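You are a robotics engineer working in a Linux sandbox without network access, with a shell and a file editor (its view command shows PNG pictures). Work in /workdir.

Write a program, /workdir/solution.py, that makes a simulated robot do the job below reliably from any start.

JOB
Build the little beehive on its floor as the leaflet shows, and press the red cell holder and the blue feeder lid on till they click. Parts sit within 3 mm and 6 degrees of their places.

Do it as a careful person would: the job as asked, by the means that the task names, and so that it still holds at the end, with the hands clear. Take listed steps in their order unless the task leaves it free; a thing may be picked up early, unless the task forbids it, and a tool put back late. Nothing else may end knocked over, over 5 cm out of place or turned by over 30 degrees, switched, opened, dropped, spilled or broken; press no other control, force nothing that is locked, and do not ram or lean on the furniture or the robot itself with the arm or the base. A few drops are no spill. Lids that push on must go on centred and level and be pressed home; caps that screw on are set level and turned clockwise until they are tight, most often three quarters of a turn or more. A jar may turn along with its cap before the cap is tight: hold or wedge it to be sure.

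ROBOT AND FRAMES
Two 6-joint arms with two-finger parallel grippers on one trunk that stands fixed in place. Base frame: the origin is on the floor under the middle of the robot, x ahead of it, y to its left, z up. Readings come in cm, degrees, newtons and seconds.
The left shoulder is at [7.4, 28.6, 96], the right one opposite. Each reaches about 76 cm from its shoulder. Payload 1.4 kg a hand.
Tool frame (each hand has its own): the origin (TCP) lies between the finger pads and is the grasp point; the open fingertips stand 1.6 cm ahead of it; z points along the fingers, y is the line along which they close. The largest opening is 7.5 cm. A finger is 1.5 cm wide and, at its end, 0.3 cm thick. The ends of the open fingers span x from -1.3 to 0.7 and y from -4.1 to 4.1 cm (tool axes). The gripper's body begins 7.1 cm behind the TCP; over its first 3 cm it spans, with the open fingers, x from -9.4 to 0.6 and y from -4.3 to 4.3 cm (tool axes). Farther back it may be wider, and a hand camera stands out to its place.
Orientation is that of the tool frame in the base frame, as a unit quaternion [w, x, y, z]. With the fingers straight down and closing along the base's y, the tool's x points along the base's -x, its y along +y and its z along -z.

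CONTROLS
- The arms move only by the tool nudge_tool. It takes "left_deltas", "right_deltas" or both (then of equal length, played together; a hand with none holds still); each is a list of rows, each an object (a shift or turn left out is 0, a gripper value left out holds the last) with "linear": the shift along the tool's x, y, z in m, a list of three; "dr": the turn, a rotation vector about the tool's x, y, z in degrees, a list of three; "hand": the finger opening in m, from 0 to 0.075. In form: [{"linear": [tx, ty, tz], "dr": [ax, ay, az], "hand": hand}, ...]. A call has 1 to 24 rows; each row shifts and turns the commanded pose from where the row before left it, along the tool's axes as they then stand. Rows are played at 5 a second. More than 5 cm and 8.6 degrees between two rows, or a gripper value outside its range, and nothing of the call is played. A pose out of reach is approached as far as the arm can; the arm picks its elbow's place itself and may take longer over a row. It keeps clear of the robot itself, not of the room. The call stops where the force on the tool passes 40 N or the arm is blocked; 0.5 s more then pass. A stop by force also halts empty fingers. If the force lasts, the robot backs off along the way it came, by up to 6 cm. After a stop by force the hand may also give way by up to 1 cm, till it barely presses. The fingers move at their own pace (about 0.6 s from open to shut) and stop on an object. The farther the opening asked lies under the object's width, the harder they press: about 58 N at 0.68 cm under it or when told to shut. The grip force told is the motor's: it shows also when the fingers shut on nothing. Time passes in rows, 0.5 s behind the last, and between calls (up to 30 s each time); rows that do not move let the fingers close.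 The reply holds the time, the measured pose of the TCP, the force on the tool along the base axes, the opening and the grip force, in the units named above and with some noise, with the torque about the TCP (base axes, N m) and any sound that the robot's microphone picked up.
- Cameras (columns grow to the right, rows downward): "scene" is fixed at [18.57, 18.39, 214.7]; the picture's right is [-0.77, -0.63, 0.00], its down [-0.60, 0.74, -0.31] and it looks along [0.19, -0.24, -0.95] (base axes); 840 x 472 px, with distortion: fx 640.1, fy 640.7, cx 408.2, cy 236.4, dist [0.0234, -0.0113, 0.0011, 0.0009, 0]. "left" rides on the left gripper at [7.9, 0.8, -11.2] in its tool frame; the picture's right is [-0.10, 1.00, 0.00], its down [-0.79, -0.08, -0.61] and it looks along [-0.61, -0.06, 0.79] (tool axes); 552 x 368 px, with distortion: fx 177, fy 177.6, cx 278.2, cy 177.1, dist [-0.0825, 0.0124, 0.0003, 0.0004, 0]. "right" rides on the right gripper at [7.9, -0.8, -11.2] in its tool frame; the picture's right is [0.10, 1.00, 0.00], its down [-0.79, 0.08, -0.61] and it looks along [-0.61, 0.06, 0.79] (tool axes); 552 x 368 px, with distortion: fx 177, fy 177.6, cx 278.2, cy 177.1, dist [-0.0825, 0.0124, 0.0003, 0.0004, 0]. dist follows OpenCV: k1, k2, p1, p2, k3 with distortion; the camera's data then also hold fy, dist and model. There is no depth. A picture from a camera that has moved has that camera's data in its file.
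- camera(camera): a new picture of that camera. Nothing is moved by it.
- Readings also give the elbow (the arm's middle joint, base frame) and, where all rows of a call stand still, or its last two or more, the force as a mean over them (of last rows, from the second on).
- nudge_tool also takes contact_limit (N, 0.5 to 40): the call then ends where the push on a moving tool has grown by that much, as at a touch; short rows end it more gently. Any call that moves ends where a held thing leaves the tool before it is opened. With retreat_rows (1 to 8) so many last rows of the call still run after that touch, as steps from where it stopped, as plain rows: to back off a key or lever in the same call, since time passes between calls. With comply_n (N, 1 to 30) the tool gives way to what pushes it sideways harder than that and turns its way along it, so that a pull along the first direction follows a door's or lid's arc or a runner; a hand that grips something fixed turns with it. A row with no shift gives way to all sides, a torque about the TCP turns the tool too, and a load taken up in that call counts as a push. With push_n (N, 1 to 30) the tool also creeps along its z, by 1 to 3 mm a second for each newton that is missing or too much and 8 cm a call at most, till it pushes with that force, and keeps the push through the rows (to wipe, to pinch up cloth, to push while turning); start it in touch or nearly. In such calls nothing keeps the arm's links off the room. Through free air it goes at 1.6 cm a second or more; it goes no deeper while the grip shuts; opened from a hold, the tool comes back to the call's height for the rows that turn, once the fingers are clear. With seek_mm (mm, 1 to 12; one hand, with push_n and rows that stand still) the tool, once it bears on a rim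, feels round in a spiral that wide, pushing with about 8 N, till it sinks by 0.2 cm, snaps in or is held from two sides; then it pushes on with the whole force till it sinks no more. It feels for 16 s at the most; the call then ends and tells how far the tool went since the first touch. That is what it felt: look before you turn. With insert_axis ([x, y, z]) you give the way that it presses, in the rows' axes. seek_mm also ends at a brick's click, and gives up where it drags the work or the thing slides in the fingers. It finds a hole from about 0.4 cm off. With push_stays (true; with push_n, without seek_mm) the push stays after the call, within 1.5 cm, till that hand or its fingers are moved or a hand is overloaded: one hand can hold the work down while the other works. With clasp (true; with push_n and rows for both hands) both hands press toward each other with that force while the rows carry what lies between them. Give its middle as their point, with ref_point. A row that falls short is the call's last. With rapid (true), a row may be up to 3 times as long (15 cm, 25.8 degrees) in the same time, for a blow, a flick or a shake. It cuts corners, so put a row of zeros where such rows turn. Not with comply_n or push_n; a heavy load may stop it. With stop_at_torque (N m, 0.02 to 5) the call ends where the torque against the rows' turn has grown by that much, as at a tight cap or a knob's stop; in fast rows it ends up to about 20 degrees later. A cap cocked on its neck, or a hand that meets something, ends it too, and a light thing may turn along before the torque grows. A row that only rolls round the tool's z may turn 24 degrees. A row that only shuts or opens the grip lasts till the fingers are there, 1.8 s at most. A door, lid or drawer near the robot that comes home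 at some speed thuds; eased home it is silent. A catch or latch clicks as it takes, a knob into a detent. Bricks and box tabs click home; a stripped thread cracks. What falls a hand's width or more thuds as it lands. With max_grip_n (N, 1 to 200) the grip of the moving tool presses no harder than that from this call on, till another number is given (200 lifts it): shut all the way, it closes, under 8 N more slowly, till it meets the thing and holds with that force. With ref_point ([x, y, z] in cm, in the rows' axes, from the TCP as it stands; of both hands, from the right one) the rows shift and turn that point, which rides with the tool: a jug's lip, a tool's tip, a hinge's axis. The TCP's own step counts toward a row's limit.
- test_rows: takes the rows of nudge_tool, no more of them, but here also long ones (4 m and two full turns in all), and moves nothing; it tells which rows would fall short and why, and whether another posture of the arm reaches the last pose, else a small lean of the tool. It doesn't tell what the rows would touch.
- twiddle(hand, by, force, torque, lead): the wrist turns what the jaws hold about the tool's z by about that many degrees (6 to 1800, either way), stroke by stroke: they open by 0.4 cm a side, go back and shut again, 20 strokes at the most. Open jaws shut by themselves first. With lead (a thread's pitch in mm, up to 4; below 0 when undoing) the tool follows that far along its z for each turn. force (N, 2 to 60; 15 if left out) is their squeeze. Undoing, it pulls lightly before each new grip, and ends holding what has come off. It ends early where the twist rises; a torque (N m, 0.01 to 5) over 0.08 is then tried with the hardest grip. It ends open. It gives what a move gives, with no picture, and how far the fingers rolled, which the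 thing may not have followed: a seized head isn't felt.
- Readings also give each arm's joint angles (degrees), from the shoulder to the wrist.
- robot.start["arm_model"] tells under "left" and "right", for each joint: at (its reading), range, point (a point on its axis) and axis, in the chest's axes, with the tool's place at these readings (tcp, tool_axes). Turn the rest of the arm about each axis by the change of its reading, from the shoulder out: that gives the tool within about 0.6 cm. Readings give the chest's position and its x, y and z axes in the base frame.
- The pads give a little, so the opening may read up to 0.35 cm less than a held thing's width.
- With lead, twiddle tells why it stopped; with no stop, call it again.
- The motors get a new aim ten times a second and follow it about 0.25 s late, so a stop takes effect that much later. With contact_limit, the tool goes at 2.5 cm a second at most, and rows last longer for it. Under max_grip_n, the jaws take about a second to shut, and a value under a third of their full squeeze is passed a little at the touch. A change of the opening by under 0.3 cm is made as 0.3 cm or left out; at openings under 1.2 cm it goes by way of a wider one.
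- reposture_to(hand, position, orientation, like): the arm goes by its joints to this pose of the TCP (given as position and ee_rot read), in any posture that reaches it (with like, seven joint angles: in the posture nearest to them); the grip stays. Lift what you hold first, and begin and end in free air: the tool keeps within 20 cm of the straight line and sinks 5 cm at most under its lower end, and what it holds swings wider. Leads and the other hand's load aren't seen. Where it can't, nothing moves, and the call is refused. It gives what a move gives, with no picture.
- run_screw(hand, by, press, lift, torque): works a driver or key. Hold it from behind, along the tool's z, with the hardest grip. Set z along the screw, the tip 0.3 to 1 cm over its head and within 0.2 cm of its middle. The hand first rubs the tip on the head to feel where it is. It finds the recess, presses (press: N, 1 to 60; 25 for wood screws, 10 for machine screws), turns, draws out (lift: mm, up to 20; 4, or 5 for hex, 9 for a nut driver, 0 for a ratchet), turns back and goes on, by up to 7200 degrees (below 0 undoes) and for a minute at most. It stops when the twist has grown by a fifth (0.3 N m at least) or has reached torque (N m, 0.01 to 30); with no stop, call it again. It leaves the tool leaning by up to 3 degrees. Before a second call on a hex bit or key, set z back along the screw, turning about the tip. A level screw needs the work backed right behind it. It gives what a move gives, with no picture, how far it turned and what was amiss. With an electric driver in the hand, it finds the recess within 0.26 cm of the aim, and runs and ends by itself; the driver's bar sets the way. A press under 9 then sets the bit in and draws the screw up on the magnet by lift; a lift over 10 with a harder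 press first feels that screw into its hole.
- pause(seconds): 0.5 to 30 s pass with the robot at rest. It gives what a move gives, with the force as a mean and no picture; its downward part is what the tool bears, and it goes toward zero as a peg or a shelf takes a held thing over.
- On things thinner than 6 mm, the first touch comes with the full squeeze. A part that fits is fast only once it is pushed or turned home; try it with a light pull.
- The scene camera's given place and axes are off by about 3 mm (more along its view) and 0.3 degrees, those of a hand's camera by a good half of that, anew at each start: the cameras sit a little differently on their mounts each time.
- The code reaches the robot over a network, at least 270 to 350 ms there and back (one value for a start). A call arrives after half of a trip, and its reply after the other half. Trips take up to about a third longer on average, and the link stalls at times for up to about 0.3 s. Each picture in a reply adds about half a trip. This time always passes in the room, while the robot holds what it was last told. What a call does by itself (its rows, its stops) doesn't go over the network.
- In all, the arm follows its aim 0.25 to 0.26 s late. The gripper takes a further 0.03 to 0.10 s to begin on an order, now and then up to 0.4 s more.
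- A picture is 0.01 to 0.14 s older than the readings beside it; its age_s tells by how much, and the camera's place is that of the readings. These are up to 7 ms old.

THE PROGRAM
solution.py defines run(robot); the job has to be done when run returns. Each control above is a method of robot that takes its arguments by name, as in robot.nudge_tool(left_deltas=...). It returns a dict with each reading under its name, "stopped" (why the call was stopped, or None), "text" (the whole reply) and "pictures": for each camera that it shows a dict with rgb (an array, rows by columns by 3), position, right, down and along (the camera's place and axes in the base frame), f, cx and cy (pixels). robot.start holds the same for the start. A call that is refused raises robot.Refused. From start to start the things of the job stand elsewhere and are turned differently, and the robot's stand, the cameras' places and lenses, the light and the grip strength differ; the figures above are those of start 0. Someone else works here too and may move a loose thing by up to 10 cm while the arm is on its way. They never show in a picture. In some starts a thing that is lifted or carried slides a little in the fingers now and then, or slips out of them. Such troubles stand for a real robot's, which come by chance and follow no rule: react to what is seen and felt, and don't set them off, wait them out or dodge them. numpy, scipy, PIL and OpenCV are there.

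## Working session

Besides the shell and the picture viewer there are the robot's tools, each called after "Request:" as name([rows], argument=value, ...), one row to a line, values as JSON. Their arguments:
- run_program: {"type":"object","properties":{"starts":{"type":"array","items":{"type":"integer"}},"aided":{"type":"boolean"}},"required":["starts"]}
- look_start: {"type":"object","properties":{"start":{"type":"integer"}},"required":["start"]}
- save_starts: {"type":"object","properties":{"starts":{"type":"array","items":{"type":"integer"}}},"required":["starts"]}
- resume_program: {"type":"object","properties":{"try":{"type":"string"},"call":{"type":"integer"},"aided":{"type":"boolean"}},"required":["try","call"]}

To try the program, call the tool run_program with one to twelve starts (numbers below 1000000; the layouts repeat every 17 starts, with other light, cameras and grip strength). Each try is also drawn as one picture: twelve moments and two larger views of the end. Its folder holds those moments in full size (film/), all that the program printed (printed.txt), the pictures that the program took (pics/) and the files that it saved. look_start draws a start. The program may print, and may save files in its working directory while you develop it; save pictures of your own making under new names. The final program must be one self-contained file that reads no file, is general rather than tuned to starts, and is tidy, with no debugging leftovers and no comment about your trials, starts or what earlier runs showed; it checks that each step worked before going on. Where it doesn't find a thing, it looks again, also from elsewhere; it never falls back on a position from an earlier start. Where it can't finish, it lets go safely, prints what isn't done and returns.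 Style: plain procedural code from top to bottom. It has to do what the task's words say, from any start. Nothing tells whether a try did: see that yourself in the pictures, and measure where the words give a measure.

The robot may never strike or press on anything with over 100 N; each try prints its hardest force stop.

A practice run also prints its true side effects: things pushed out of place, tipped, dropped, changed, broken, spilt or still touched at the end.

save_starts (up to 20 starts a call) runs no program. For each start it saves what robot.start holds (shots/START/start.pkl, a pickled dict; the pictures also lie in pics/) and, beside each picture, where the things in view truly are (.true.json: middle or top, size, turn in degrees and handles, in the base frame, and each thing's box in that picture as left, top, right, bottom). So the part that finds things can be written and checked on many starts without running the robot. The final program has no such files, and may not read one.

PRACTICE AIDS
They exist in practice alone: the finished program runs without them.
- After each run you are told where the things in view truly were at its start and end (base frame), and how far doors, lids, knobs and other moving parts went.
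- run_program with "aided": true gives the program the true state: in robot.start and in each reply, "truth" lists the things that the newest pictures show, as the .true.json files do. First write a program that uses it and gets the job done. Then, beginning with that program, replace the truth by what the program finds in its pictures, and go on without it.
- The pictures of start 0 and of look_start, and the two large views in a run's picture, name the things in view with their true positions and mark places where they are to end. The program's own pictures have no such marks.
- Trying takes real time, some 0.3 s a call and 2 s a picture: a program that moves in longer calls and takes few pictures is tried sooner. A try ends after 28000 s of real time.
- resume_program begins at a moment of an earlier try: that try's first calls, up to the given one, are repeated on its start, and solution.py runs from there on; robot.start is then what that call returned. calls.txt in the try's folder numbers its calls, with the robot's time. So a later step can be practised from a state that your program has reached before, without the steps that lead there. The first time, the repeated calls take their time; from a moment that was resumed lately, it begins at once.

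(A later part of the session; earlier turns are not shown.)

```bash
cd /workdir; tail -n 30 /tmp/a1.txt; echo ----; tail -n 30 /tmp/a2.txt; ps aux | grep t6 | head; wc -l src/*.py; cat mk.sh
```

```text
026_start40 [2, 2, 2]
026_start33 [2, 2, 2]
026_start49 [2, 2, 2]
026_start31 [2, 2, 2]
026_start36 [2, 2, 2]
026_start38 [1, 2, 2]
----
026_start33 [1, 1, 1]
026_start49 ['none0', 'none0', 1]
026_start31 [2, 2, 2]
agent    15848  0.0  0.0   7696  3312 ?        S    19:22   0:00 timeout 2500 bash -c python t6.py block 1 3; python t6.py frame_3 1 3
agent    15850  0.0  0.0   7696  3236 ?        S    19:22   0:00 timeout 2500 bash -c python t6.py cup 1 3; python t6.py holder 1 3
agent    15853  0.0  0.1   5260  4212 ?        S    19:22   0:00 bash -c python t6.py block 1 3; python t6.py frame_3 1 3
agent    15854  0.0  0.1   5260  4136 ?        S    19:22   0:00 bash -c python t6.py cup 1 3; python t6.py holder 1 3
agent    15876  0.0  0.0   4320  2652 ?        S    19:24   0:00 grep t6
    75 src/a_geometry.py
   115 src/b_shapes.py
    74 src/c_arm.py
   110 src/d_world.py
   147 src/e_fit.py
   147 src/f_parts.py
   300 src/g_find.py
   469 src/h_plan.py
   247 src/i_move.py
   298 src/j_look.py
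   364 src/k_job.py
  2346 total
#!/bin/bash
cd /workdir; if [ "$1" = final ]; then cat src/*.py > solution.py; else cat src/*.py dev/hook.py $1 > solution.py; fi; python -c "import ast;ast.parse(open('solution.py').read())"; wc -l solution.py
```

```bash
cd /workdir; cat src/j_look.py; cat dev/hook.py
```

```text
# ------------------------------------------------------------------------------------------------------------ looking

ERROR_SPREAD = np.array([0.5, 0.7, 0.7, 1.5, 1.5, 1.5, 0.3, 0.3, 0.3])
HAND_SPREAD = np.array([0.5, 0.5, 0.5, 1.2, 1.2, 1.2])
SURVEY = [(15, -32, 110, 78, 0, 0), (-22, -10, 92, 80, 0, 0), (-25, 22, 55, 84, 0, 0), (10, 10, 70, 82, 0, 0)]
SURE = {"leaflet": 0.2, "roof": 0.42, "crown": 0.3, "floor": 0.22, "stand": 0.3, "box": 0.35,
        "grille": 0.45, "dish": 0.42, "lid": 0.45, "block": 0.4, "holder": 0.45, "cup": 0.45,
        **dict.fromkeys(IN_STAND, 0.36)}
STEADY, PLAIN, DOUBTFUL = 0.71, 0.62, 0.42      # of the evidence that a thing is where it is believed to be
WELL_AIMED, BADLY_AIMED = 0.77, 0.6             # of the edges that fit in a hand's view
FARTHEST = 75.0                                 # ahead of the robot, at which a part can still be fetched
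UNSURE = set()                                  # parts that may have tipped over or come to lie on something


def take_views(robot, cameras):
    return [make_view(camera, robot.camera(camera=camera)["pictures"][camera]) for camera in cameras]


def learn_error(hand):
    """Makes the arm's error explain where the hand has been seen to be."""
    arm, seen = ARMS[hand], where(hand)
    for _ in range(2):
        tool = true_tool(hand, arm["joints"])
        miss = (step_between(tool, seen).reshape(2, 3) @ tool[:3, :3].T).ravel()
        rates = np.c_[jacobian(hand, arm["joints"] + arm["error"][:6]), np.eye(6)[:, :3]] * ERROR_SPREAD
        arm["error"] = arm["error"] + ERROR_SPREAD * np.linalg.lstsq(rates, miss, rcond=None)[0]
    arm["seen_at"] = arm["joints"]


def fit_views(views, spreads, boldness=1):
    """Fits the hands, the things on the table and, within these spreads, the things that are in doubt."""
    hands = sorted((hand for hand in HANDS if any(hand in view["camera"] for view in views)), key=held_by)
    names, doubts = others_than("leaflet"), {}
    spreads = {name: spread * boldness for name, spread in spreads.items()}
    for hand in hands:
        arm = ARMS[hand]
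        moved = 99 if arm["seen_at"] is None else np.abs(arm["joints"] - arm["seen_at"]).max()
        doubts[hand] = HAND_SPREAD * min((0.2 + moved / 30) * boldness, 1)
        for name in set(spreads) & set(held_by(hand)):
            lock_on([view for view in views if hand in view["camera"]], family(name), name, spreads[name])
        for share in (1, 0.3) if moved > 15 else (1,):
            lock_on(views, names, hand, doubts[hand] * share)
    for name in spreads:
        lock_on(views, family(name), name, spreads[name])
    free = {name: table_spread(name, 0.15, 0.7) for name in names if WORLD[name]["parent"] is None}
    free.update({view["camera"]: np.full(6, 0.2) for view in views if "scene" in view["camera"]}, **doubts)
    free.update(spreads)
    fit = refine(views, names, free, {name: WORLD[name]["pose"] for name in free})
    for hand in hands:
        learn_error(hand)
    return fit


def colour_seen(views, name):
    """How many of the points inside a thing the views should show, and in what share of them its colour shows."""
    points, matches = carried(where(name), SOLIDS[name]), []
    for view in views:
        pixels, inside = project(view, points)
        hiding = [other for other in things() if other != name]
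        inside &= ~robot_hides(view["camera"], points) & ~things_hide(view["camera"], points, hiding)
        matches += list(shares_of(view, values_at(view["soft"], pixels[inside])) @ paint_of(name))
    return len(matches), np.sum(matches) / max(1, len(matches))


def evidence(views, fit, name):
    """How well edges and colours bear out a thing's pose, from 0 to 1. What hardly shows isn't doubted."""
    counts, shares = np.transpose([fit[member] for member in family(name)])
    count, colour = colour_seen(views, name) if name not in BUILT + ["floor"] * bool(BUILT) else (0, 0.0)
    by_colour = max(0.25, counts.sum() / 400 - 0.1) + (1.5 * count * colour + 6) / (count + 12)
    return min((counts @ shares + 10) / (counts.sum() + 14), by_colour)


def find_swing(views, name):
    """Searches how far a held part has swung about the line between the pads, and puts it so if that fits clearly
    better. Returns the angle."""
    hand, now, spread, swings = holder_of(name), where(name), slip_spread(name, 1), []
    pads = where(hand) @ shifted(z=0.9)
    for angle in range(-50, 51, 5):
        put(name, pads @ turned(y=angle) @ inverse(pads) @ now, hand)
        lock_on(views, family(name), name, spread, 40)
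        fit = refine(views, family(name), {name: spread}, {name: WORLD[name]["pose"]})
        by_chance = (angle != 0) * (0.03 + 1.2 / np.sqrt(fit[name][0] + 1))
        swings.append((evidence(views, fit, name) - by_chance, angle, where(name)))
    _, angle, frame = max(swings, key=lambda swing: swing[0])
    put(name, frame if angle else now, hand)
    return angle


def look(robot, cameras, spreads):
    """Takes pictures and fits them, with wider spreads where needed. Makes sure that the things in doubt are there, and
    returns the least evidence of that."""
    views, before, fits = take_views(robot, cameras), (dict(WORLD), dict(ARMS)), []
    for boldness in (1, 2.5, 5):
        for state, start in zip((WORLD, ARMS), before):
            state.update({name: dict(entry) for name, entry in start.items()})
        fit = fit_views(views, spreads, boldness)
        scores = {name: evidence(views, fit, name) for name in spreads}
        fits.append((sum(scores.values()) - 0.02 * boldness, scores, dict(WORLD), dict(ARMS)))
        if min(scores.values()) > PLAIN:
            break
    _, scores, world, arms = max(fits, key=lambda entry: entry[0])
    WORLD.update(world)
    for hand in HANDS:
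        ARMS[hand] = before[1][hand]
        ARMS[hand].update(arms[hand])
    for name in filter(holder_of, spreads):
        if scores[name] < STEADY and find_swing(views, name):
            raise Trouble(f"the {name} has swung in the fingers")
    if min(scores.values()) < DOUBTFUL:
        raise Trouble(f"the {min(scores, key=scores.get)} isn't where it was expected")
    return min(scores.values())


def find_in_place(views, name):
    """Looks whether a part that has been lost is in a slot of the stand or on its seat. Returns whether it is."""
    places = [("stand", slot) for slot in IN_STAND.values()] * (name in IN_STAND)
    places += [(PARTS[name]["carrier"], PARTS[name]["seat"])] * (name == ORDER[len(BUILT)])
    last = where(name)
    for carrier, place in [(carrier, where(carrier) @ place) for carrier, place in places if carrier in things()]:
        taken = any(length(where(other)[:3, 3] - place[:3, 3]) < 1 for other in things() if other in IN_STAND)
        if length((place - last)[:2, 3]) < 8 and not taken:
            put(name, place, carrier)
            lock_on(views, [name], name, seat_spread(name, 1))
            fit = refine(views, [name], {name: seat_spread(name, 1)}, {name: WORLD[name]["pose"]})
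            if fit[name][0] > 30 and evidence(views, fit, name) > 0.72:
                return True
            put(name, last, "nowhere")
    return False


def find(views, name, within=None):
    """Searches the views for a thing that stands on the table, or for one that has strayed within some distance and may
    lie anyhow. Keeps it where it fits best, if that is well enough."""
    if name in PARTS and find_in_place(views, name):
        return 1.0
    last = where(name)
    if within is None:
        score, frame = search(views, name, RESTS[name][0])
    else:
        near = length((CELLS - last[:3, 3])[:, :2]) < within + size_of(name) / 2
        area = GROUND["ours"] & near & (CELLS[:, 0] < FARTHEST)
        found = [search(views, name, rest, area=area, askew=askew) for rest in RESTS[name] for askew in (False, True)]
        found.append(search(views, name, shifted(*-last[:2, 3]) @ last, [(*last[:2, 3], 0, 0)], area, True))
        score, frame = max(found, key=lambda pair: pair[0])
    put(name, *((frame, None) if score > SURE[name] else (last, "nowhere")))
    return score


def settle_turn(views, name):
    """Turns a thing round that looks nearly the same after half a turn, if it fits clearly better that way."""
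    now = where(name)
    kept, other = (search(views, name, RESTS[name][0], [(*now[:2, 3], yaw_of(now) + turn, 0)]) for turn in (0, 180))
    put(name, other[1] if other[0] > 1.05 * kept[0] + 0.01 else now)


def take_posture(robot, posture):
    for hand in HANDS:
        mirror = [1 if hand == "left" else -1, 1, 1, 1, 1, 1]
        travel(robot, hand, np.array(posture, float) * mirror, None if held_by(hand) else 7.5)


def find_bearings(robot):
    """Finds the table and the large things with the scene camera alone, with the arms now here and now there, and then
    how the cameras sit on the hands."""
    for name in SURE:
        put(name, np.eye(4), "nowhere")
    for name, members in COMES_WITH.items():
        for member, place in members.items():
            put(member, place, name)
    for posture in SURVEY:
        take_posture(robot, posture)
        views = take_views(robot, ["scene"])
        if not TABLE_TINT:
            learn_table_tint(views[0])
        map_ground(views[0])
        for name in 2 * missing_things():
            if name not in SMALL and name not in things():
                find(views, name)
        if set(missing_things()) <= set(SMALL):
            break
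    take_posture(robot, SURVEY[0])
    for hand, view in zip(HANDS, take_views(robot, HANDS)):
        camera = view["camera"]
        refine([view], [hand], {camera: np.array([0.15, 0.15, 0.2, 0.17, 0.17, 0.17])}, {camera: WORLD[camera]["pose"]})
        learn_table_tint(view)


def take_aim(view, hand):
    """Finds how a hand points from the things that its camera shows; by their colours first where that is unknown or
    their edges fit badly. Returns the share of the edges that fit."""
    names, start, aims = [name for name in others_than("leaflet") if hand not in lineage(name)], where(hand), []
    for attempt in range(4):
        put(hand, start)
        if attempt or ARMS[hand]["seen_at"] is None:
            aim_by_colour(view, hand)
        for share in (1, 0.3):
            lock_on([view], names, hand, HAND_SPREAD * share)
        aims.append((overall(refine([view], names, {hand: HAND_SPREAD * 0.3}, {hand: where(hand)})), where(hand)))
        if aims[-1][0] > WELL_AIMED:
            break
    share, frame = max(aims, key=lambda aim: aim[0])
    put(hand, frame)
    return share


def missing_things():
    return [name for name in SURE if WORLD[name]["parent"] == "nowhere"]


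def was_seen(name):
    return where(name)[2, 3] > TABLE / 2


def free_parts():
    """The parts that lie by themselves, with nothing in or on them."""
    return [name for name in PARTS if WORLD[name]["parent"] is None and family(name) == [name]]


def check_top(fit):
    """Where a part from the crown board on plainly isn't on its carrier any more, it and those after it are to be built
    again. What it carried has strayed too, unless the lid holds it together."""
    for name in BUILT[ORDER.index("crown"):]:
        if name in fit and fit[name][0] > 100 and fit[name][1] < 0.5 and fit[PARTS[name]["carrier"]][1] > 0.7:
            for member in [name] if "lid" in family(name) and name == "dish" else family(name):
                forget(member)
            del BUILT[BUILT.index(name):]
            return


def survey(robot):
    """Checks what is on the table and searches for what is missing, from one posture after another till all is found.
    At first all parts stand on the table; one that is missed later has strayed."""
    first = not GROUND["ours"].any()
    if len(TABLE_TINT) < 3:
        find_bearings(robot)
    for count, posture in enumerate(SURVEY):
        take_posture(robot, posture)
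        views = take_views(robot, ["scene", *HANDS])
        aimed = views[:1] + [view for hand, view in zip(HANDS, views[1:]) if take_aim(view, hand) > BADLY_AIMED]
        for name in filter(holder_of, things()):
            find_swing(views, name)
        fit = fit_views(views, {name: slip_spread(name, 2) for name in filter(holder_of, things())})
        for name in [name for name in fit if WORLD[name]["parent"] is None and evidence(aimed, fit, name) < DOUBTFUL]:
            forget(name)
        check_top(fit)
        for view in aimed:
            map_ground(view)
        for name in missing_things():
            strayed = not first and name in PARTS and was_seen(name) and not (name == "floor" and BUILT)
            UNSURE.update([name] * bool(strayed))
            find(aimed, name, 50 if strayed else None)
        GROUND["ours"] |= known_cells(others_than("leaflet"))
        for name in {"floor", "crown"} & set(filter(is_standing, free_parts())):
            settle_turn(aimed, name)
        if count >= first and set(SURE if first else PARTS) <= set(things()):
            return


def inspect(robot, name):
    """Looks closely, from two sides, at how a part lies that may have strayed."""
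    for hand in HANDS:
        travel(robot, hand, plan_watch(other_hand(hand), name, 0), 7.5)
    views = take_views(robot, HANDS)
    forget(name)
    fit_views(views, {})
    find(views, name, 8)
    if name not in things():
        raise Trouble(f"the {name} isn't where it was expected")


def slip_spread(name, scale):
    """The spread of a held part, in its own axes: it can shift and turn between the pads, and little across them."""
    across = np.abs(WORLD[name]["pose"][1, :3])
    spread = np.r_[0.25 - 0.19 * across, 0.8 + 1.7 * across] * scale
    spread[5] *= 1e-3 if PARTS[name]["round"] else 1
    return spread


def seat_spread(name, scale):
    return np.array([0.15, 0.15, 0.15, 1.5, 1.5, 1e-3 if PARTS[name]["round"] else 1.5]) * scale


def carrier_spreads(name, scale):
    """The spreads of a thing that carries another, and of what it stands on the table with."""
    base = lineage(name)[-1]
    spreads = {base: table_spread(base, 0.3 * scale, 2 * scale)}
    if name != base:
        spreads[name] = seat_spread(name, 0.5) * (1, 1, 0.1, 0.1, 0.1, 0.3)
    return spreads


def rest_spreads(name, scale):
    """The spreads of a thing at rest, and of what carries it."""
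    if WORLD[name]["parent"] is None:
        return {name: table_spread(name, 0.5 * scale, 4 * scale)}
    return {**carrier_spreads(WORLD[name]["parent"], scale), name: seat_spread(name, scale)}


# ---- development hooks
import pickle, time, copy, traceback
np.set_printoptions(precision=2, suppress=True, linewidth=200)
LOG = []; DEV = {'truth': {}, 'call': 0, 'pics': [], 't': 0, 'cpu': time.process_time(), 'max': 4, 'n': 0}
_TN={'hive floor':'floor','floor grille':'grille','entrance block':'block','brood box':'box','dummy board':'dummy','crown board':'crown','feeder dish':'dish','feeder cup':'cup','hive roof':'roof','queen cell holder':'holder','feeder lid':'lid','frame stand':'stand'}
_txt = open('trace.txt', 'w')
def say(*a):
    print(f"[{DEV['call']} {DEV['t']:.0f}s]", *a, file=_txt, flush=True)
_STD = ('t:', 'left_', 'right_', 'chest ', 'left joints', 'right joints')
class Spy:
    def __init__(s, r): s.r = r; s.start = r.start; s.Refused = r.Refused
    def __getattr__(s, k):
        def f(**kw):
            DEV['call'] += 1
            try: r = getattr(s.r, k)(**kw)
            except s.Refused as e: say('REFUSED', k, e); raise
            if r.get('truth'): DEV['truth'] = r['truth']
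            if k == 'camera':
                c = kw['camera']; DEV['pics'].append((DEV['call'], c, {a: b for a, b in r['pictures'][c].items() if a != 'rgb'}))
            elif k == 'test_rows':
                if 'short' in r['text'] and any('short' in a for a in r): say('TEST', r['text'][:400])
            else:
                DEV['t'] = r.get('t', DEV['t']); DEV['reply'] = r
                LOG.append(('call', DEV['call'], k, {a: b for a, b in r.items() if a not in ('text', 'pictures', 'truth')}, {h: ARMS[h]['command'] for h in HANDS}))
                if r['stopped']: say('STOPPED', k, r['stopped'])
                for l in r['text'].split('\n'):
                    if l.strip() and not l.startswith(_STD) and 'stops so far' not in l: say('TEXT', l[:300])
            return r
        return f
def _state(): return copy.deepcopy((WORLD, ARMS, TABLE_TINT, BUILT))
def _wrap(name, after):
    f = globals()[name]
    def g(*a, **k):
        r = f(*a, **k); after(r, *a, **k); return r
    globals()[name] = g
_fit_views = fit_views
def fit_views(views, spreads, bold=1):
    s0 = _state(); t = time.process_time(); fit = _fit_views(views, spreads, bold); t = time.process_time() - t
    LOG.append(('look', DEV['call'], DEV['pics'][-len(views):], s0, _state(), spreads, fit, DEV['truth'], bold))
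    out = f'look{"" if bold == 1 else " BOLD" + str(bold)} {t:.1f}s all {overall(fit):.2f}'
    for h in HANDS:
        d = step_between(s0[0][h]['pose'], where(h))
        if np.abs(d).max() > 1e-6: out += f' {h[0]}:{length(d[:3]):.2f},{length(d[3:]):.1f}'
    for n in spreads:
        d = step_between(s0[0][n]['pose'], WORLD[n]['pose']); c = colour_seen(views, n)
        out += f' | {n} n{fit[n][0]} s{fit[n][1]:.2f} c{c[1]:.2f} e{evidence(views, fit, n):.2f} d{length(d[:3]):.2f},{length(d[3:]):.1f}'
        if n in PARTS and PARTS[n]['carrier'] in things() and n not in BUILT:
            e = step_between(nearest_turn(n, seat_of(n)) @ shifted(*PARTS[n]['rims'][-1]['key']), where(n) @ shifted(*PARTS[n]['rims'][-1]['key']))
            if length(e[:2]) < 3: out += f' MISS {e}'
    say(out); return fit
_creep = creep
def creep(robot, hand, change, free=True, run_up=False):
    b = copy.deepcopy(ARMS[hand]); r = _creep(robot, hand, change, free, run_up); c = ARMS[hand]
    LOG.append(('creep', DEV['call'], hand, change, b, copy.deepcopy(c), free, run_up))
    J = jacobian(hand, b['joints'])[:3]
    say('   creep', hand[0], 'RU' * run_up, 'ask', J @ change, 'got', J @ (c['joints'] - b['joints']), 'dq', change, 'err', c['joints'] - b['joints'] - change); return r
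_wrap('find', lambda r, v, n, *a: say('find', n, len(v), f'{r:.2f}', WORLD[n]['parent'], where(n)[:3, 3], f'{yaw_of(where(n)):.0f} tilt {tilt_of(where(n)):.0f}'))
_wrap('plan_grasp', lambda r, n, g, *a, **k: say('plan', n, r and (r['hand'], f"{r['cost']:.1f} pitch {180 - tilt_of(r['grasp']):.0f} open {r['opening']} {r['slant']}")))
_wrap('find_swing', lambda r, v, n: say('swing', n, r))
_wrap('take_aim', lambda r, v, h: say('aim', h, f'{r:.2f}'))
_wrap('choose_site', lambda r: say('site', r[0][:3, 3], yaw_of(r[0]), r[1]))
_wrap('travel', lambda r, ro, h, g, *a, **k: say('travel', h, np.round(g), 'err', ARMS[h]['joints'] - g))
_wrap('set_grip', lambda r, ro, h, o, *a, **k: say('grip', h, o, ARMS[h]['opening'], DEV['reply'][h + '_grasp_force']))
_wrap('bear_down', lambda r, ro, h, f: say('bear', f, r[h + '_contact_force'], where(h)[:3, 3]))
_wrap('poise', lambda r, ro, n, rim, o: say(f'poised {n} miss {miss_at_rim(n, rim, o):.3f} h {height_over(n, rim):.2f}'))
_wrap('survey', lambda r, *a, **k: LOG.append(('ground', DEV['call'], copy.deepcopy(GROUND), _state())))
_wrap('stay_put', lambda r, ro, h, re: say('RESYNC', h))
def _done(tag):
    def f(r, ro, n=None, *a, **k):
        say(f'=== {tag} {n} {r}')
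        if tag == 'build_in': pickle.dump(LOG, open('log.pkl', 'wb'))
    return f
for _n in ('pick', 'pass_rim', 'press_home', 'set_down', 'build_in'): _wrap(_n, _done(_n))
class _Abort(BaseException): pass
_print = print
def print(*a, **k):
    if a and a[0] == 'Setback:' and not isinstance(a[1], Trouble): say('EXCEPTION', ''.join(traceback.format_exception(a[1]))); DEV['n'] += 1
    _print(*a, **k)
def _trouble(self, *a):
    Exception.__init__(self, *a); say('TROUBLE', *a); DEV['n'] += 1
Trouble.__init__ = _trouble
_back_off = back_off
def back_off(robot):
    if DEV['n'] > DEV['max']: raise _Abort()
    pickle.dump(LOG, open('log.pkl', 'wb'))
    _back_off(robot)
_run = run
def run(robot):
    try: _run(Spy(robot))
    except _Abort: print('aborted')
    except Exception: say(traceback.format_exc()); print(traceback.format_exc()[-600:])
    pickle.dump(LOG, open('log.pkl', 'wb')); print('built', len(BUILT), 'cpu', round(time.process_time() - DEV['cpu']))
```

```bash
cd /workdir; cat src/k_job.py
```

```text
# ---------------------------------------------------------------------------------------------------- picking, placing

HOVER = 4.5         # above a grasp
POISE = 0.45        # above a rim
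MOST_SETBACKS = 10  # with one part


def reach_for(robot, name, goal):
    """Brings a hand to above a part, for a grasp that also suits the goal. Returns the plan."""
    for _ in range(3):
        plan = plan_grasp(name, goal)
        if not plan:
            break
        go_to(robot, plan["hand"], shifted(z=HOVER) @ where(name) @ plan["grasp"], plan["opening"])
        try:
            look(robot, [plan["hand"]], rest_spreads(name, 1))
        except Trouble:
            if WORLD[name]["parent"] in PARTS:      # it has come off its seat
                forget(name)
            raise
        if lifting_strain(plan["hand"], name, where(name) @ plan["grasp"]) < BARRED:
            return plan
        lift(robot, plan["hand"], 3.5, gently=False)
    raise Trouble(f"no hand can take the {name}")


def take_hold(robot, name, goal):
    """Shuts a hand on a part. Returns the plan of the grasp."""
    plan = reach_for(robot, name, goal)
    hand, grasp = plan["hand"], plan["grasp"]
    glide(robot, hand, shifted(z=2.2) @ where(name) @ grasp, twist=0.7)
    look(robot, [hand], rest_spreads(name, 0.3))
    glide(robot, hand, where(name) @ grasp, twist=0.7)
    off = step_between(where(name) @ grasp, where(hand)) * (1, 0, 1, 0, 1, 0)
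    set_grip(robot, hand, 0)
    if not -0.6 < ARMS[hand]["opening"] - plan["width"] < 0.4 + plan["slant"] / 25:
        set_grip(robot, hand, plan["opening"])
        UNSURE.add(name)
        raise Trouble(f"the fingers missed the {name}")
    put(name, where(hand) @ inverse(plan["square"] @ stepped(off)), hand)
    ARMS[hand]["width"] = ARMS[hand]["opening"]
    return plan


def pick(robot, name, goal):
    """Takes a part up."""
    sunk = WORLD[name]["parent"] is not None
    plan = take_hold(robot, name, goal)
    lift(robot, plan["hand"], max(3.5, sunk * (PARTS[name]["lift"] + 1.5)), gently=sunk)
    look(robot, [plan["hand"]], {name: slip_spread(name, 1) + plan["slant"] / 4 * np.repeat((0.02, 1), 3)})


def nearest_turn(name, goal):
    """The goal, turned so that the part, which looks the same then, has the least turning left to do."""
    turn = yaw_of(inverse(goal) @ where(name))
    return goal @ turned(z=turn - wrapped(turn, 1e-3 if PARTS[name]["round"] else 360 / len(PARTS[name]["turns"])))


def miss_of(name, frame, goal, key=TCP):
    """How far a part at this pose is off the goal, in the seat's axes, at each of its ends at the key's height."""
    reach = SHAPES[name]["high"] * (1, 1, 0) * (0.7 if PARTS[name]["round"] else 1)
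    ends, goal = key + corners((-1, 1), (-1, 1), (0,)) * reach, nearest_turn(name, goal)
    off = (carried(frame, ends) - carried(goal, ends)) @ goal[:3, :3]
    return np.c_[np.tile(off.mean(axis=0)[:2], (4, 1)), off[:, 2]] if PARTS[name]["round"] else off


def carry_over(robot, name, goal):
    """Carries a held part to above the goal. Returns how far above."""
    hand, height, tool = holder_of(name), max(PARTS[name]["lift"], 1.5) + 2, best_placing(name, goal)[1]
    if hand_room(tool, ARMS[hand]["width"], others_than(name)) < -0.6:
        raise Trouble(f"there is no room for the hand with the {name}")
    go_to(robot, hand, shifted(z=height) @ tool)
    return height


def let_go(robot, name, carrier):
    """Opens the hand as far as there is room, and lifts it off the part."""
    hand = holder_of(name)
    put(name, where(name), carrier)
    width, others = ARMS[hand]["width"], others_than(name)
    gap = max((2.2, 1.4, 1.0, 0.6), key=lambda gap: min(hand_room(where(hand), width + gap, others), 0.35) + gap / 50)
    set_grip(robot, hand, width + gap)
    if abs(where(hand)[2, 1]) > 0.7:        # one finger is under the part
        steer(robot, hand, where(hand) @ shifted(x=-2.5))
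    lift(robot, hand, HOVER)


def set_down(robot, name, spot, by_feel=False):
    """Takes a part to a pose on the table; by feel, it lets go wherever the part comes to bear."""
    if spot is None:
        raise Trouble(f"there is no room for the {name}")
    if not holder_of(name):
        pick(robot, name, spot)
    hand = holder_of(name)
    carry_over(robot, name, spot)
    spot = nearest_turn(name, spot)
    if not by_feel:
        look(robot, [hand], {name: slip_spread(name, 1)})
        glide(robot, hand, shifted(z=0.5) @ tool_for(name, spot), twist=1.0, within=0.5)
    sink(robot, hand, shifted(z=-0.3) @ tool_for(name, spot), twist=1.0)
    if not by_feel and carried(where(name), SHAPES[name]["points"])[:, 2].min() > TABLE + 0.6:
        raise Trouble(f"the {name} won't come down to the table")
    let_go(robot, name, None)
    put(name, settled(name, nearest_turn(name, spot)))
    if look(robot, [hand], rest_spreads(name, 0.6)) < STEADY and len(RESTS[name]) > 1:
        UNSURE.add(name)
        raise Trouble(f"the {name} may have tipped over")


# ----------------------------------------------------------------------------------------------------------- building

def watch(robot, name, scale=0.4):
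    """Looks with both hands' cameras at a held part and at what it is to go on."""
    look(robot, HANDS, {name: slip_spread(name, scale), **carrier_spreads(PARTS[name]["carrier"], scale)})


def key_point(name, rim):
    return carried(WORLD[name]["pose"], rim["key"])


def twist_of(name, rim):
    return 3.0 if PARTS[name]["round"] else 28 * rim["play"].min() / SHAPES[name]["high"][:2].max()


def over_seat(name, height, offset=(0, 0)):
    """The tool's pose with the held part so far off its seat."""
    return tool_for(name, shifted(*offset, height) @ nearest_turn(name, seat_of(name)))


def shoulder_turn(name, rim, drop):
    """The change of the shoulder alone that lowers a held part by drop. No other move is as steady."""
    return -drop / point_rates(holder_of(name), key_point(name, rim))[2, 1] * SHOULDER


def height_over(name, rim):
    return where(name)[2, 3] - seat_of(name)[2, 3] - rim["height"]


def miss_at_rim(name, rim, offset):
    """How far aside a held part would pass the rim if the shoulder lowered it, as a share of its play."""
    hand = holder_of(name)
    tool = true_tool(hand, ARMS[hand]["joints"] + shoulder_turn(name, rim, height_over(name, rim)))
    off = miss_of(name, tool @ WORLD[name]["pose"], shifted(*offset) @ seat_of(name), rim["key"])
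    return length(off[:, :2] / rim["play"]).max()


def is_poised(name, rim, offset, share):
    return miss_at_rim(name, rim, offset) < share and 0 < height_over(name, rim) < POISE + 0.45


def poise(robot, name, rim, offset):
    """Brings a held part to just above a rim, where the shoulder alone will take it in."""
    hand, lead = holder_of(name), learnt_lead(holder_of(name))
    for _ in range(4):
        rates = point_rates(hand, key_point(name, rim))
        rates[:2] = seat_of(name)[:2, :2].T @ (rates[:2] - np.outer(rates[:2, 1] / rates[2, 1], rates[2]))
        rates /= np.array([*rim["play"] / 3, 0.16, 1.0, 1.0, twist_of(name, rim)])[:, None]
        wanted = joints_to_read(hand, over_seat(name, rim["height"], offset)) + shoulder_turn(name, rim, -POISE)
        change = best_change(hand, rates, wanted - ARMS[hand]["joints"], rim["roomy"])
        if change.any():
            creep(robot, hand, change, rim["roomy"], rim["roomy"])
        if has_clicked() or is_poised(name, rim, offset, 0.75):
            return
    ARMS[hand].update(lead)


def is_past(name, rim):
    """Whether a part has gone in. One that has to be pressed in need only be centred."""
    off = miss_of(name, where(name), seat_of(name), rim["key"])
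    return off[:, 2].max() < rim["height"] - rim["depth"] or PARTS[name]["clicks"] and length(off[:, :2]).max() < 0.15


def pass_rim(robot, name, rim):
    """Lines a held part up over a rim and lowers it past; where it catches, it tries again a little aside."""
    hand = holder_of(name)
    for attempt in range(5):
        offset = 0.06 * max(attempt - 1, 0) ** 0.7 * np.array([np.cos(2.4 * attempt), np.sin(2.4 * attempt)])
        if attempt or height_over(name, rim) > POISE + 0.6:
            above = over_seat(name, rim["height"] + POISE + 0.25)
            glide(robot, hand, above, key_point(name, rim), twist_of(name, rim), 0.35)
            watch(robot, name)
        for _ in range(3):
            if not (has_clicked() or is_poised(name, rim, offset, 0.9)):
                poise(robot, name, rim, offset)
                watch(robot, name)
        for _ in range(2):
            if not has_clicked():
                drop = max(height_over(name, rim) + rim["depth"], 0.12) + 0.38
                creep(robot, hand, shoulder_turn(name, rim, drop), free=False)
                watch(robot, name)
            if has_clicked() or is_past(name, rim):
                return
    raise Trouble(f"the {name} won't go in")


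def press_home(robot, hand):
    """Presses down, harder and harder, till something clicks. The jolt of that may stop the arm."""
    load, lowest = held_by(hand), where(hand)[2, 3] - 1.8
    try:
        for force in range(8, 36, 3):
            if not HEARD and where(hand)[2, 3] > lowest:
                bear_down(robot, hand, force)
    except Trouble:
        if held_by(hand) != load:
            raise


def take_for_seat(robot, name):
    """Takes a part up for its seat. Where no grasp suits both places well, it is first set down elsewhere."""
    for _ in range(3):
        cost = seating_cost(name)
        spot = None if cost < REGRASP else choose_spot(name, where("floor"))
        if spot is None or cost < min(fetching_cost(name, spot, where("floor")) + 6, BARRED / 2):
            break
        set_down(robot, name, spot)
    if not holder_of(name):
        pick(robot, name, seat_of(name))


def lower_in(robot, name):
    """Takes a part to its seat in the hive and lowers it in."""
    part, last_rim = PARTS[name], PARTS[name]["rims"][-1]
    take_for_seat(robot, name)
    hand = holder_of(name)
    height = carry_over(robot, name, seat_of(name))
    travel(robot, other_hand(hand), plan_watch(hand, name, height), 7.5)
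    watch(robot, name, 1)
    if part["lift"] > part["rims"][0]["height"] + 3:
        glide(robot, hand, over_seat(name, part["lift"] - 0.5), key_point(name, last_rim), twist_of(name, last_rim))
        watch(robot, name)
    for rim in part["rims"]:
        pass_rim(robot, name, rim)
    sink(robot, hand, over_seat(name, 0), key_point(name, last_rim), twist_of(name, last_rim))


def put_in(robot, name):
    """Brings a part to its seat, presses it if it is to click, and lets go. One that has been pressed in vain may be
    stuck fast, so it is only taken hold of anew."""
    part = PARTS[name]
    try:
        if part["clicks"] and WORLD[name]["parent"] == part["carrier"] and is_past(name, part["rims"][-1]):
            take_hold(robot, name, seat_of(name))
        else:
            lower_in(robot, name)
        if part["clicks"]:
            press_home(robot, holder_of(name))
    except Trouble:
        if not (has_clicked() and holder_of(name)):
            raise
    if part["clicks"]:
        bear_down(robot, holder_of(name), 0)
    let_go(robot, name, part["carrier"])


def sits_right(name):
    """Whether a part is down on its seat. A frame is hard to see in the box, but is either down or well off."""
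    rim, leeway = PARTS[name]["rims"][-1], 2 if name in IN_STAND else 1
    off = miss_of(name, where(name), seat_of(name), rim["key"]) / leeway
    centred = length(off.mean(axis=0)[:2]) < 0.35 and length(off[:, :2]).max() < 0.65
    return centred and off[:, 2].max() < max(0.3, rim["height"] / 3)


def build_in(robot, name):
    """Brings a part to its seat and makes sure that it sits there. It is then reckoned in the hive's own turn."""
    clicks = PARTS[name]["clicks"]
    if not has_clicked():
        put_in(robot, name)
        look(robot, HANDS, rest_spreads(name, 1))
    if not (has_clicked() if clicks else sits_right(name)):
        raise Trouble(f"the {name} doesn't sit right")
    seat, play = seat_of(name), np.array([0.2, 0.2, 0, 0, 0, 2]) * (not clicks)
    off = step_between(seat, where(name) @ inverse(nearest_turn(name, seat)) @ seat)
    put(name, seat @ stepped(np.clip(off, -play, play)), PARTS[name]["carrier"])
    BUILT.extend(part for part in ORDER if part in family(name))
    HEARD.clear()


def prepare_site(robot):
    """Puts the floor where both arms can work on it, after setting aside the small parts that lie there."""
    site, in_way = choose_site()
    for name in in_way:
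        set_down(robot, name, choose_spot(name, site))
    if not np.allclose(site, where("floor"), atol=0.3):
        set_down(robot, "floor", site)


def back_off(robot):
    """Raises the hands clear of everything, with what they hold."""
    for hand in HANDS:
        bear_down(robot, hand, 0)
        for step in range(4):
            if not is_clear(hand):
                lift(robot, hand, 3.5, gently=step == 0)


def free_hands(robot, but=None, by_feel=False):
    """Sets down on the table what the hands hold, but for one part."""
    for name in set(filter(holder_of, things())) - {but}:
        set_down(robot, name, choose_spot(name, where("floor")), by_feel)


def tidy_up(robot):
    """Stands on the table again the parts that have tipped over or come to lie on something, from the top down."""
    for name in sorted(free_parts(), key=lambda name: -where(name)[2, 3]):
        for moves in itertools.count():
            if name in UNSURE or not is_standing(name):
                free_hands(robot)
                inspect(robot, name)
            if name not in free_parts() or is_standing(name):
                break
            if moves == 3:
                raise Trouble(f"the {name} won't stand")
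            UNSURE.add(name)
            set_down(robot, name, choose_spot(name, where("floor")))
        UNSURE.discard(name)


def withdraw(robot):
    """Leaves the work with the hands empty and parked."""
    for attempt in range(4):
        try:
            if attempt or len(BUILT) < len(ORDER):
                back_off(robot)
            if attempt < 3:
                free_hands(robot, by_feel=attempt > 0)
            for hand in HANDS:
                park(robot, hand)
            return
        except (Trouble, robot.Refused) as trouble:
            print("Setback:", trouble)


def run(robot):
    wake_arms(robot)
    prepared, troubled, setbacks = False, False, 0
    while len(BUILT) < len(ORDER) and setbacks < MOST_SETBACKS:
        try:
            if troubled:
                back_off(robot)
            if troubled or not TABLE_TINT or ORDER[len(BUILT)] not in things():
                survey(robot)
            name = ORDER[len(BUILT)]
            for lost in {"floor", name} - set(things()):
                raise Trouble(f"the {lost} can't be found")
            tidy_up(robot)
            free_hands(robot, but=name)
            if not prepared:
                prepare_site(robot)
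            prepared, troubled = True, False
            build_in(robot, name)
            setbacks = 0
            for hand in HANDS:
                SHUNNED[hand].clear()
        except Exception as trouble:
            print("Setback:", trouble)
            troubled, setbacks = True, setbacks + 1
            UNSURE.update({ORDER[len(BUILT)]} & set(SMALL))
            for hand in HANDS:
                SHUNNED[hand].append((ARMS[hand]["joints"], 4))
    withdraw(robot)
    if len(BUILT) < len(ORDER):
        print("Not done:", ", ".join(ORDER[len(BUILT):]))
```

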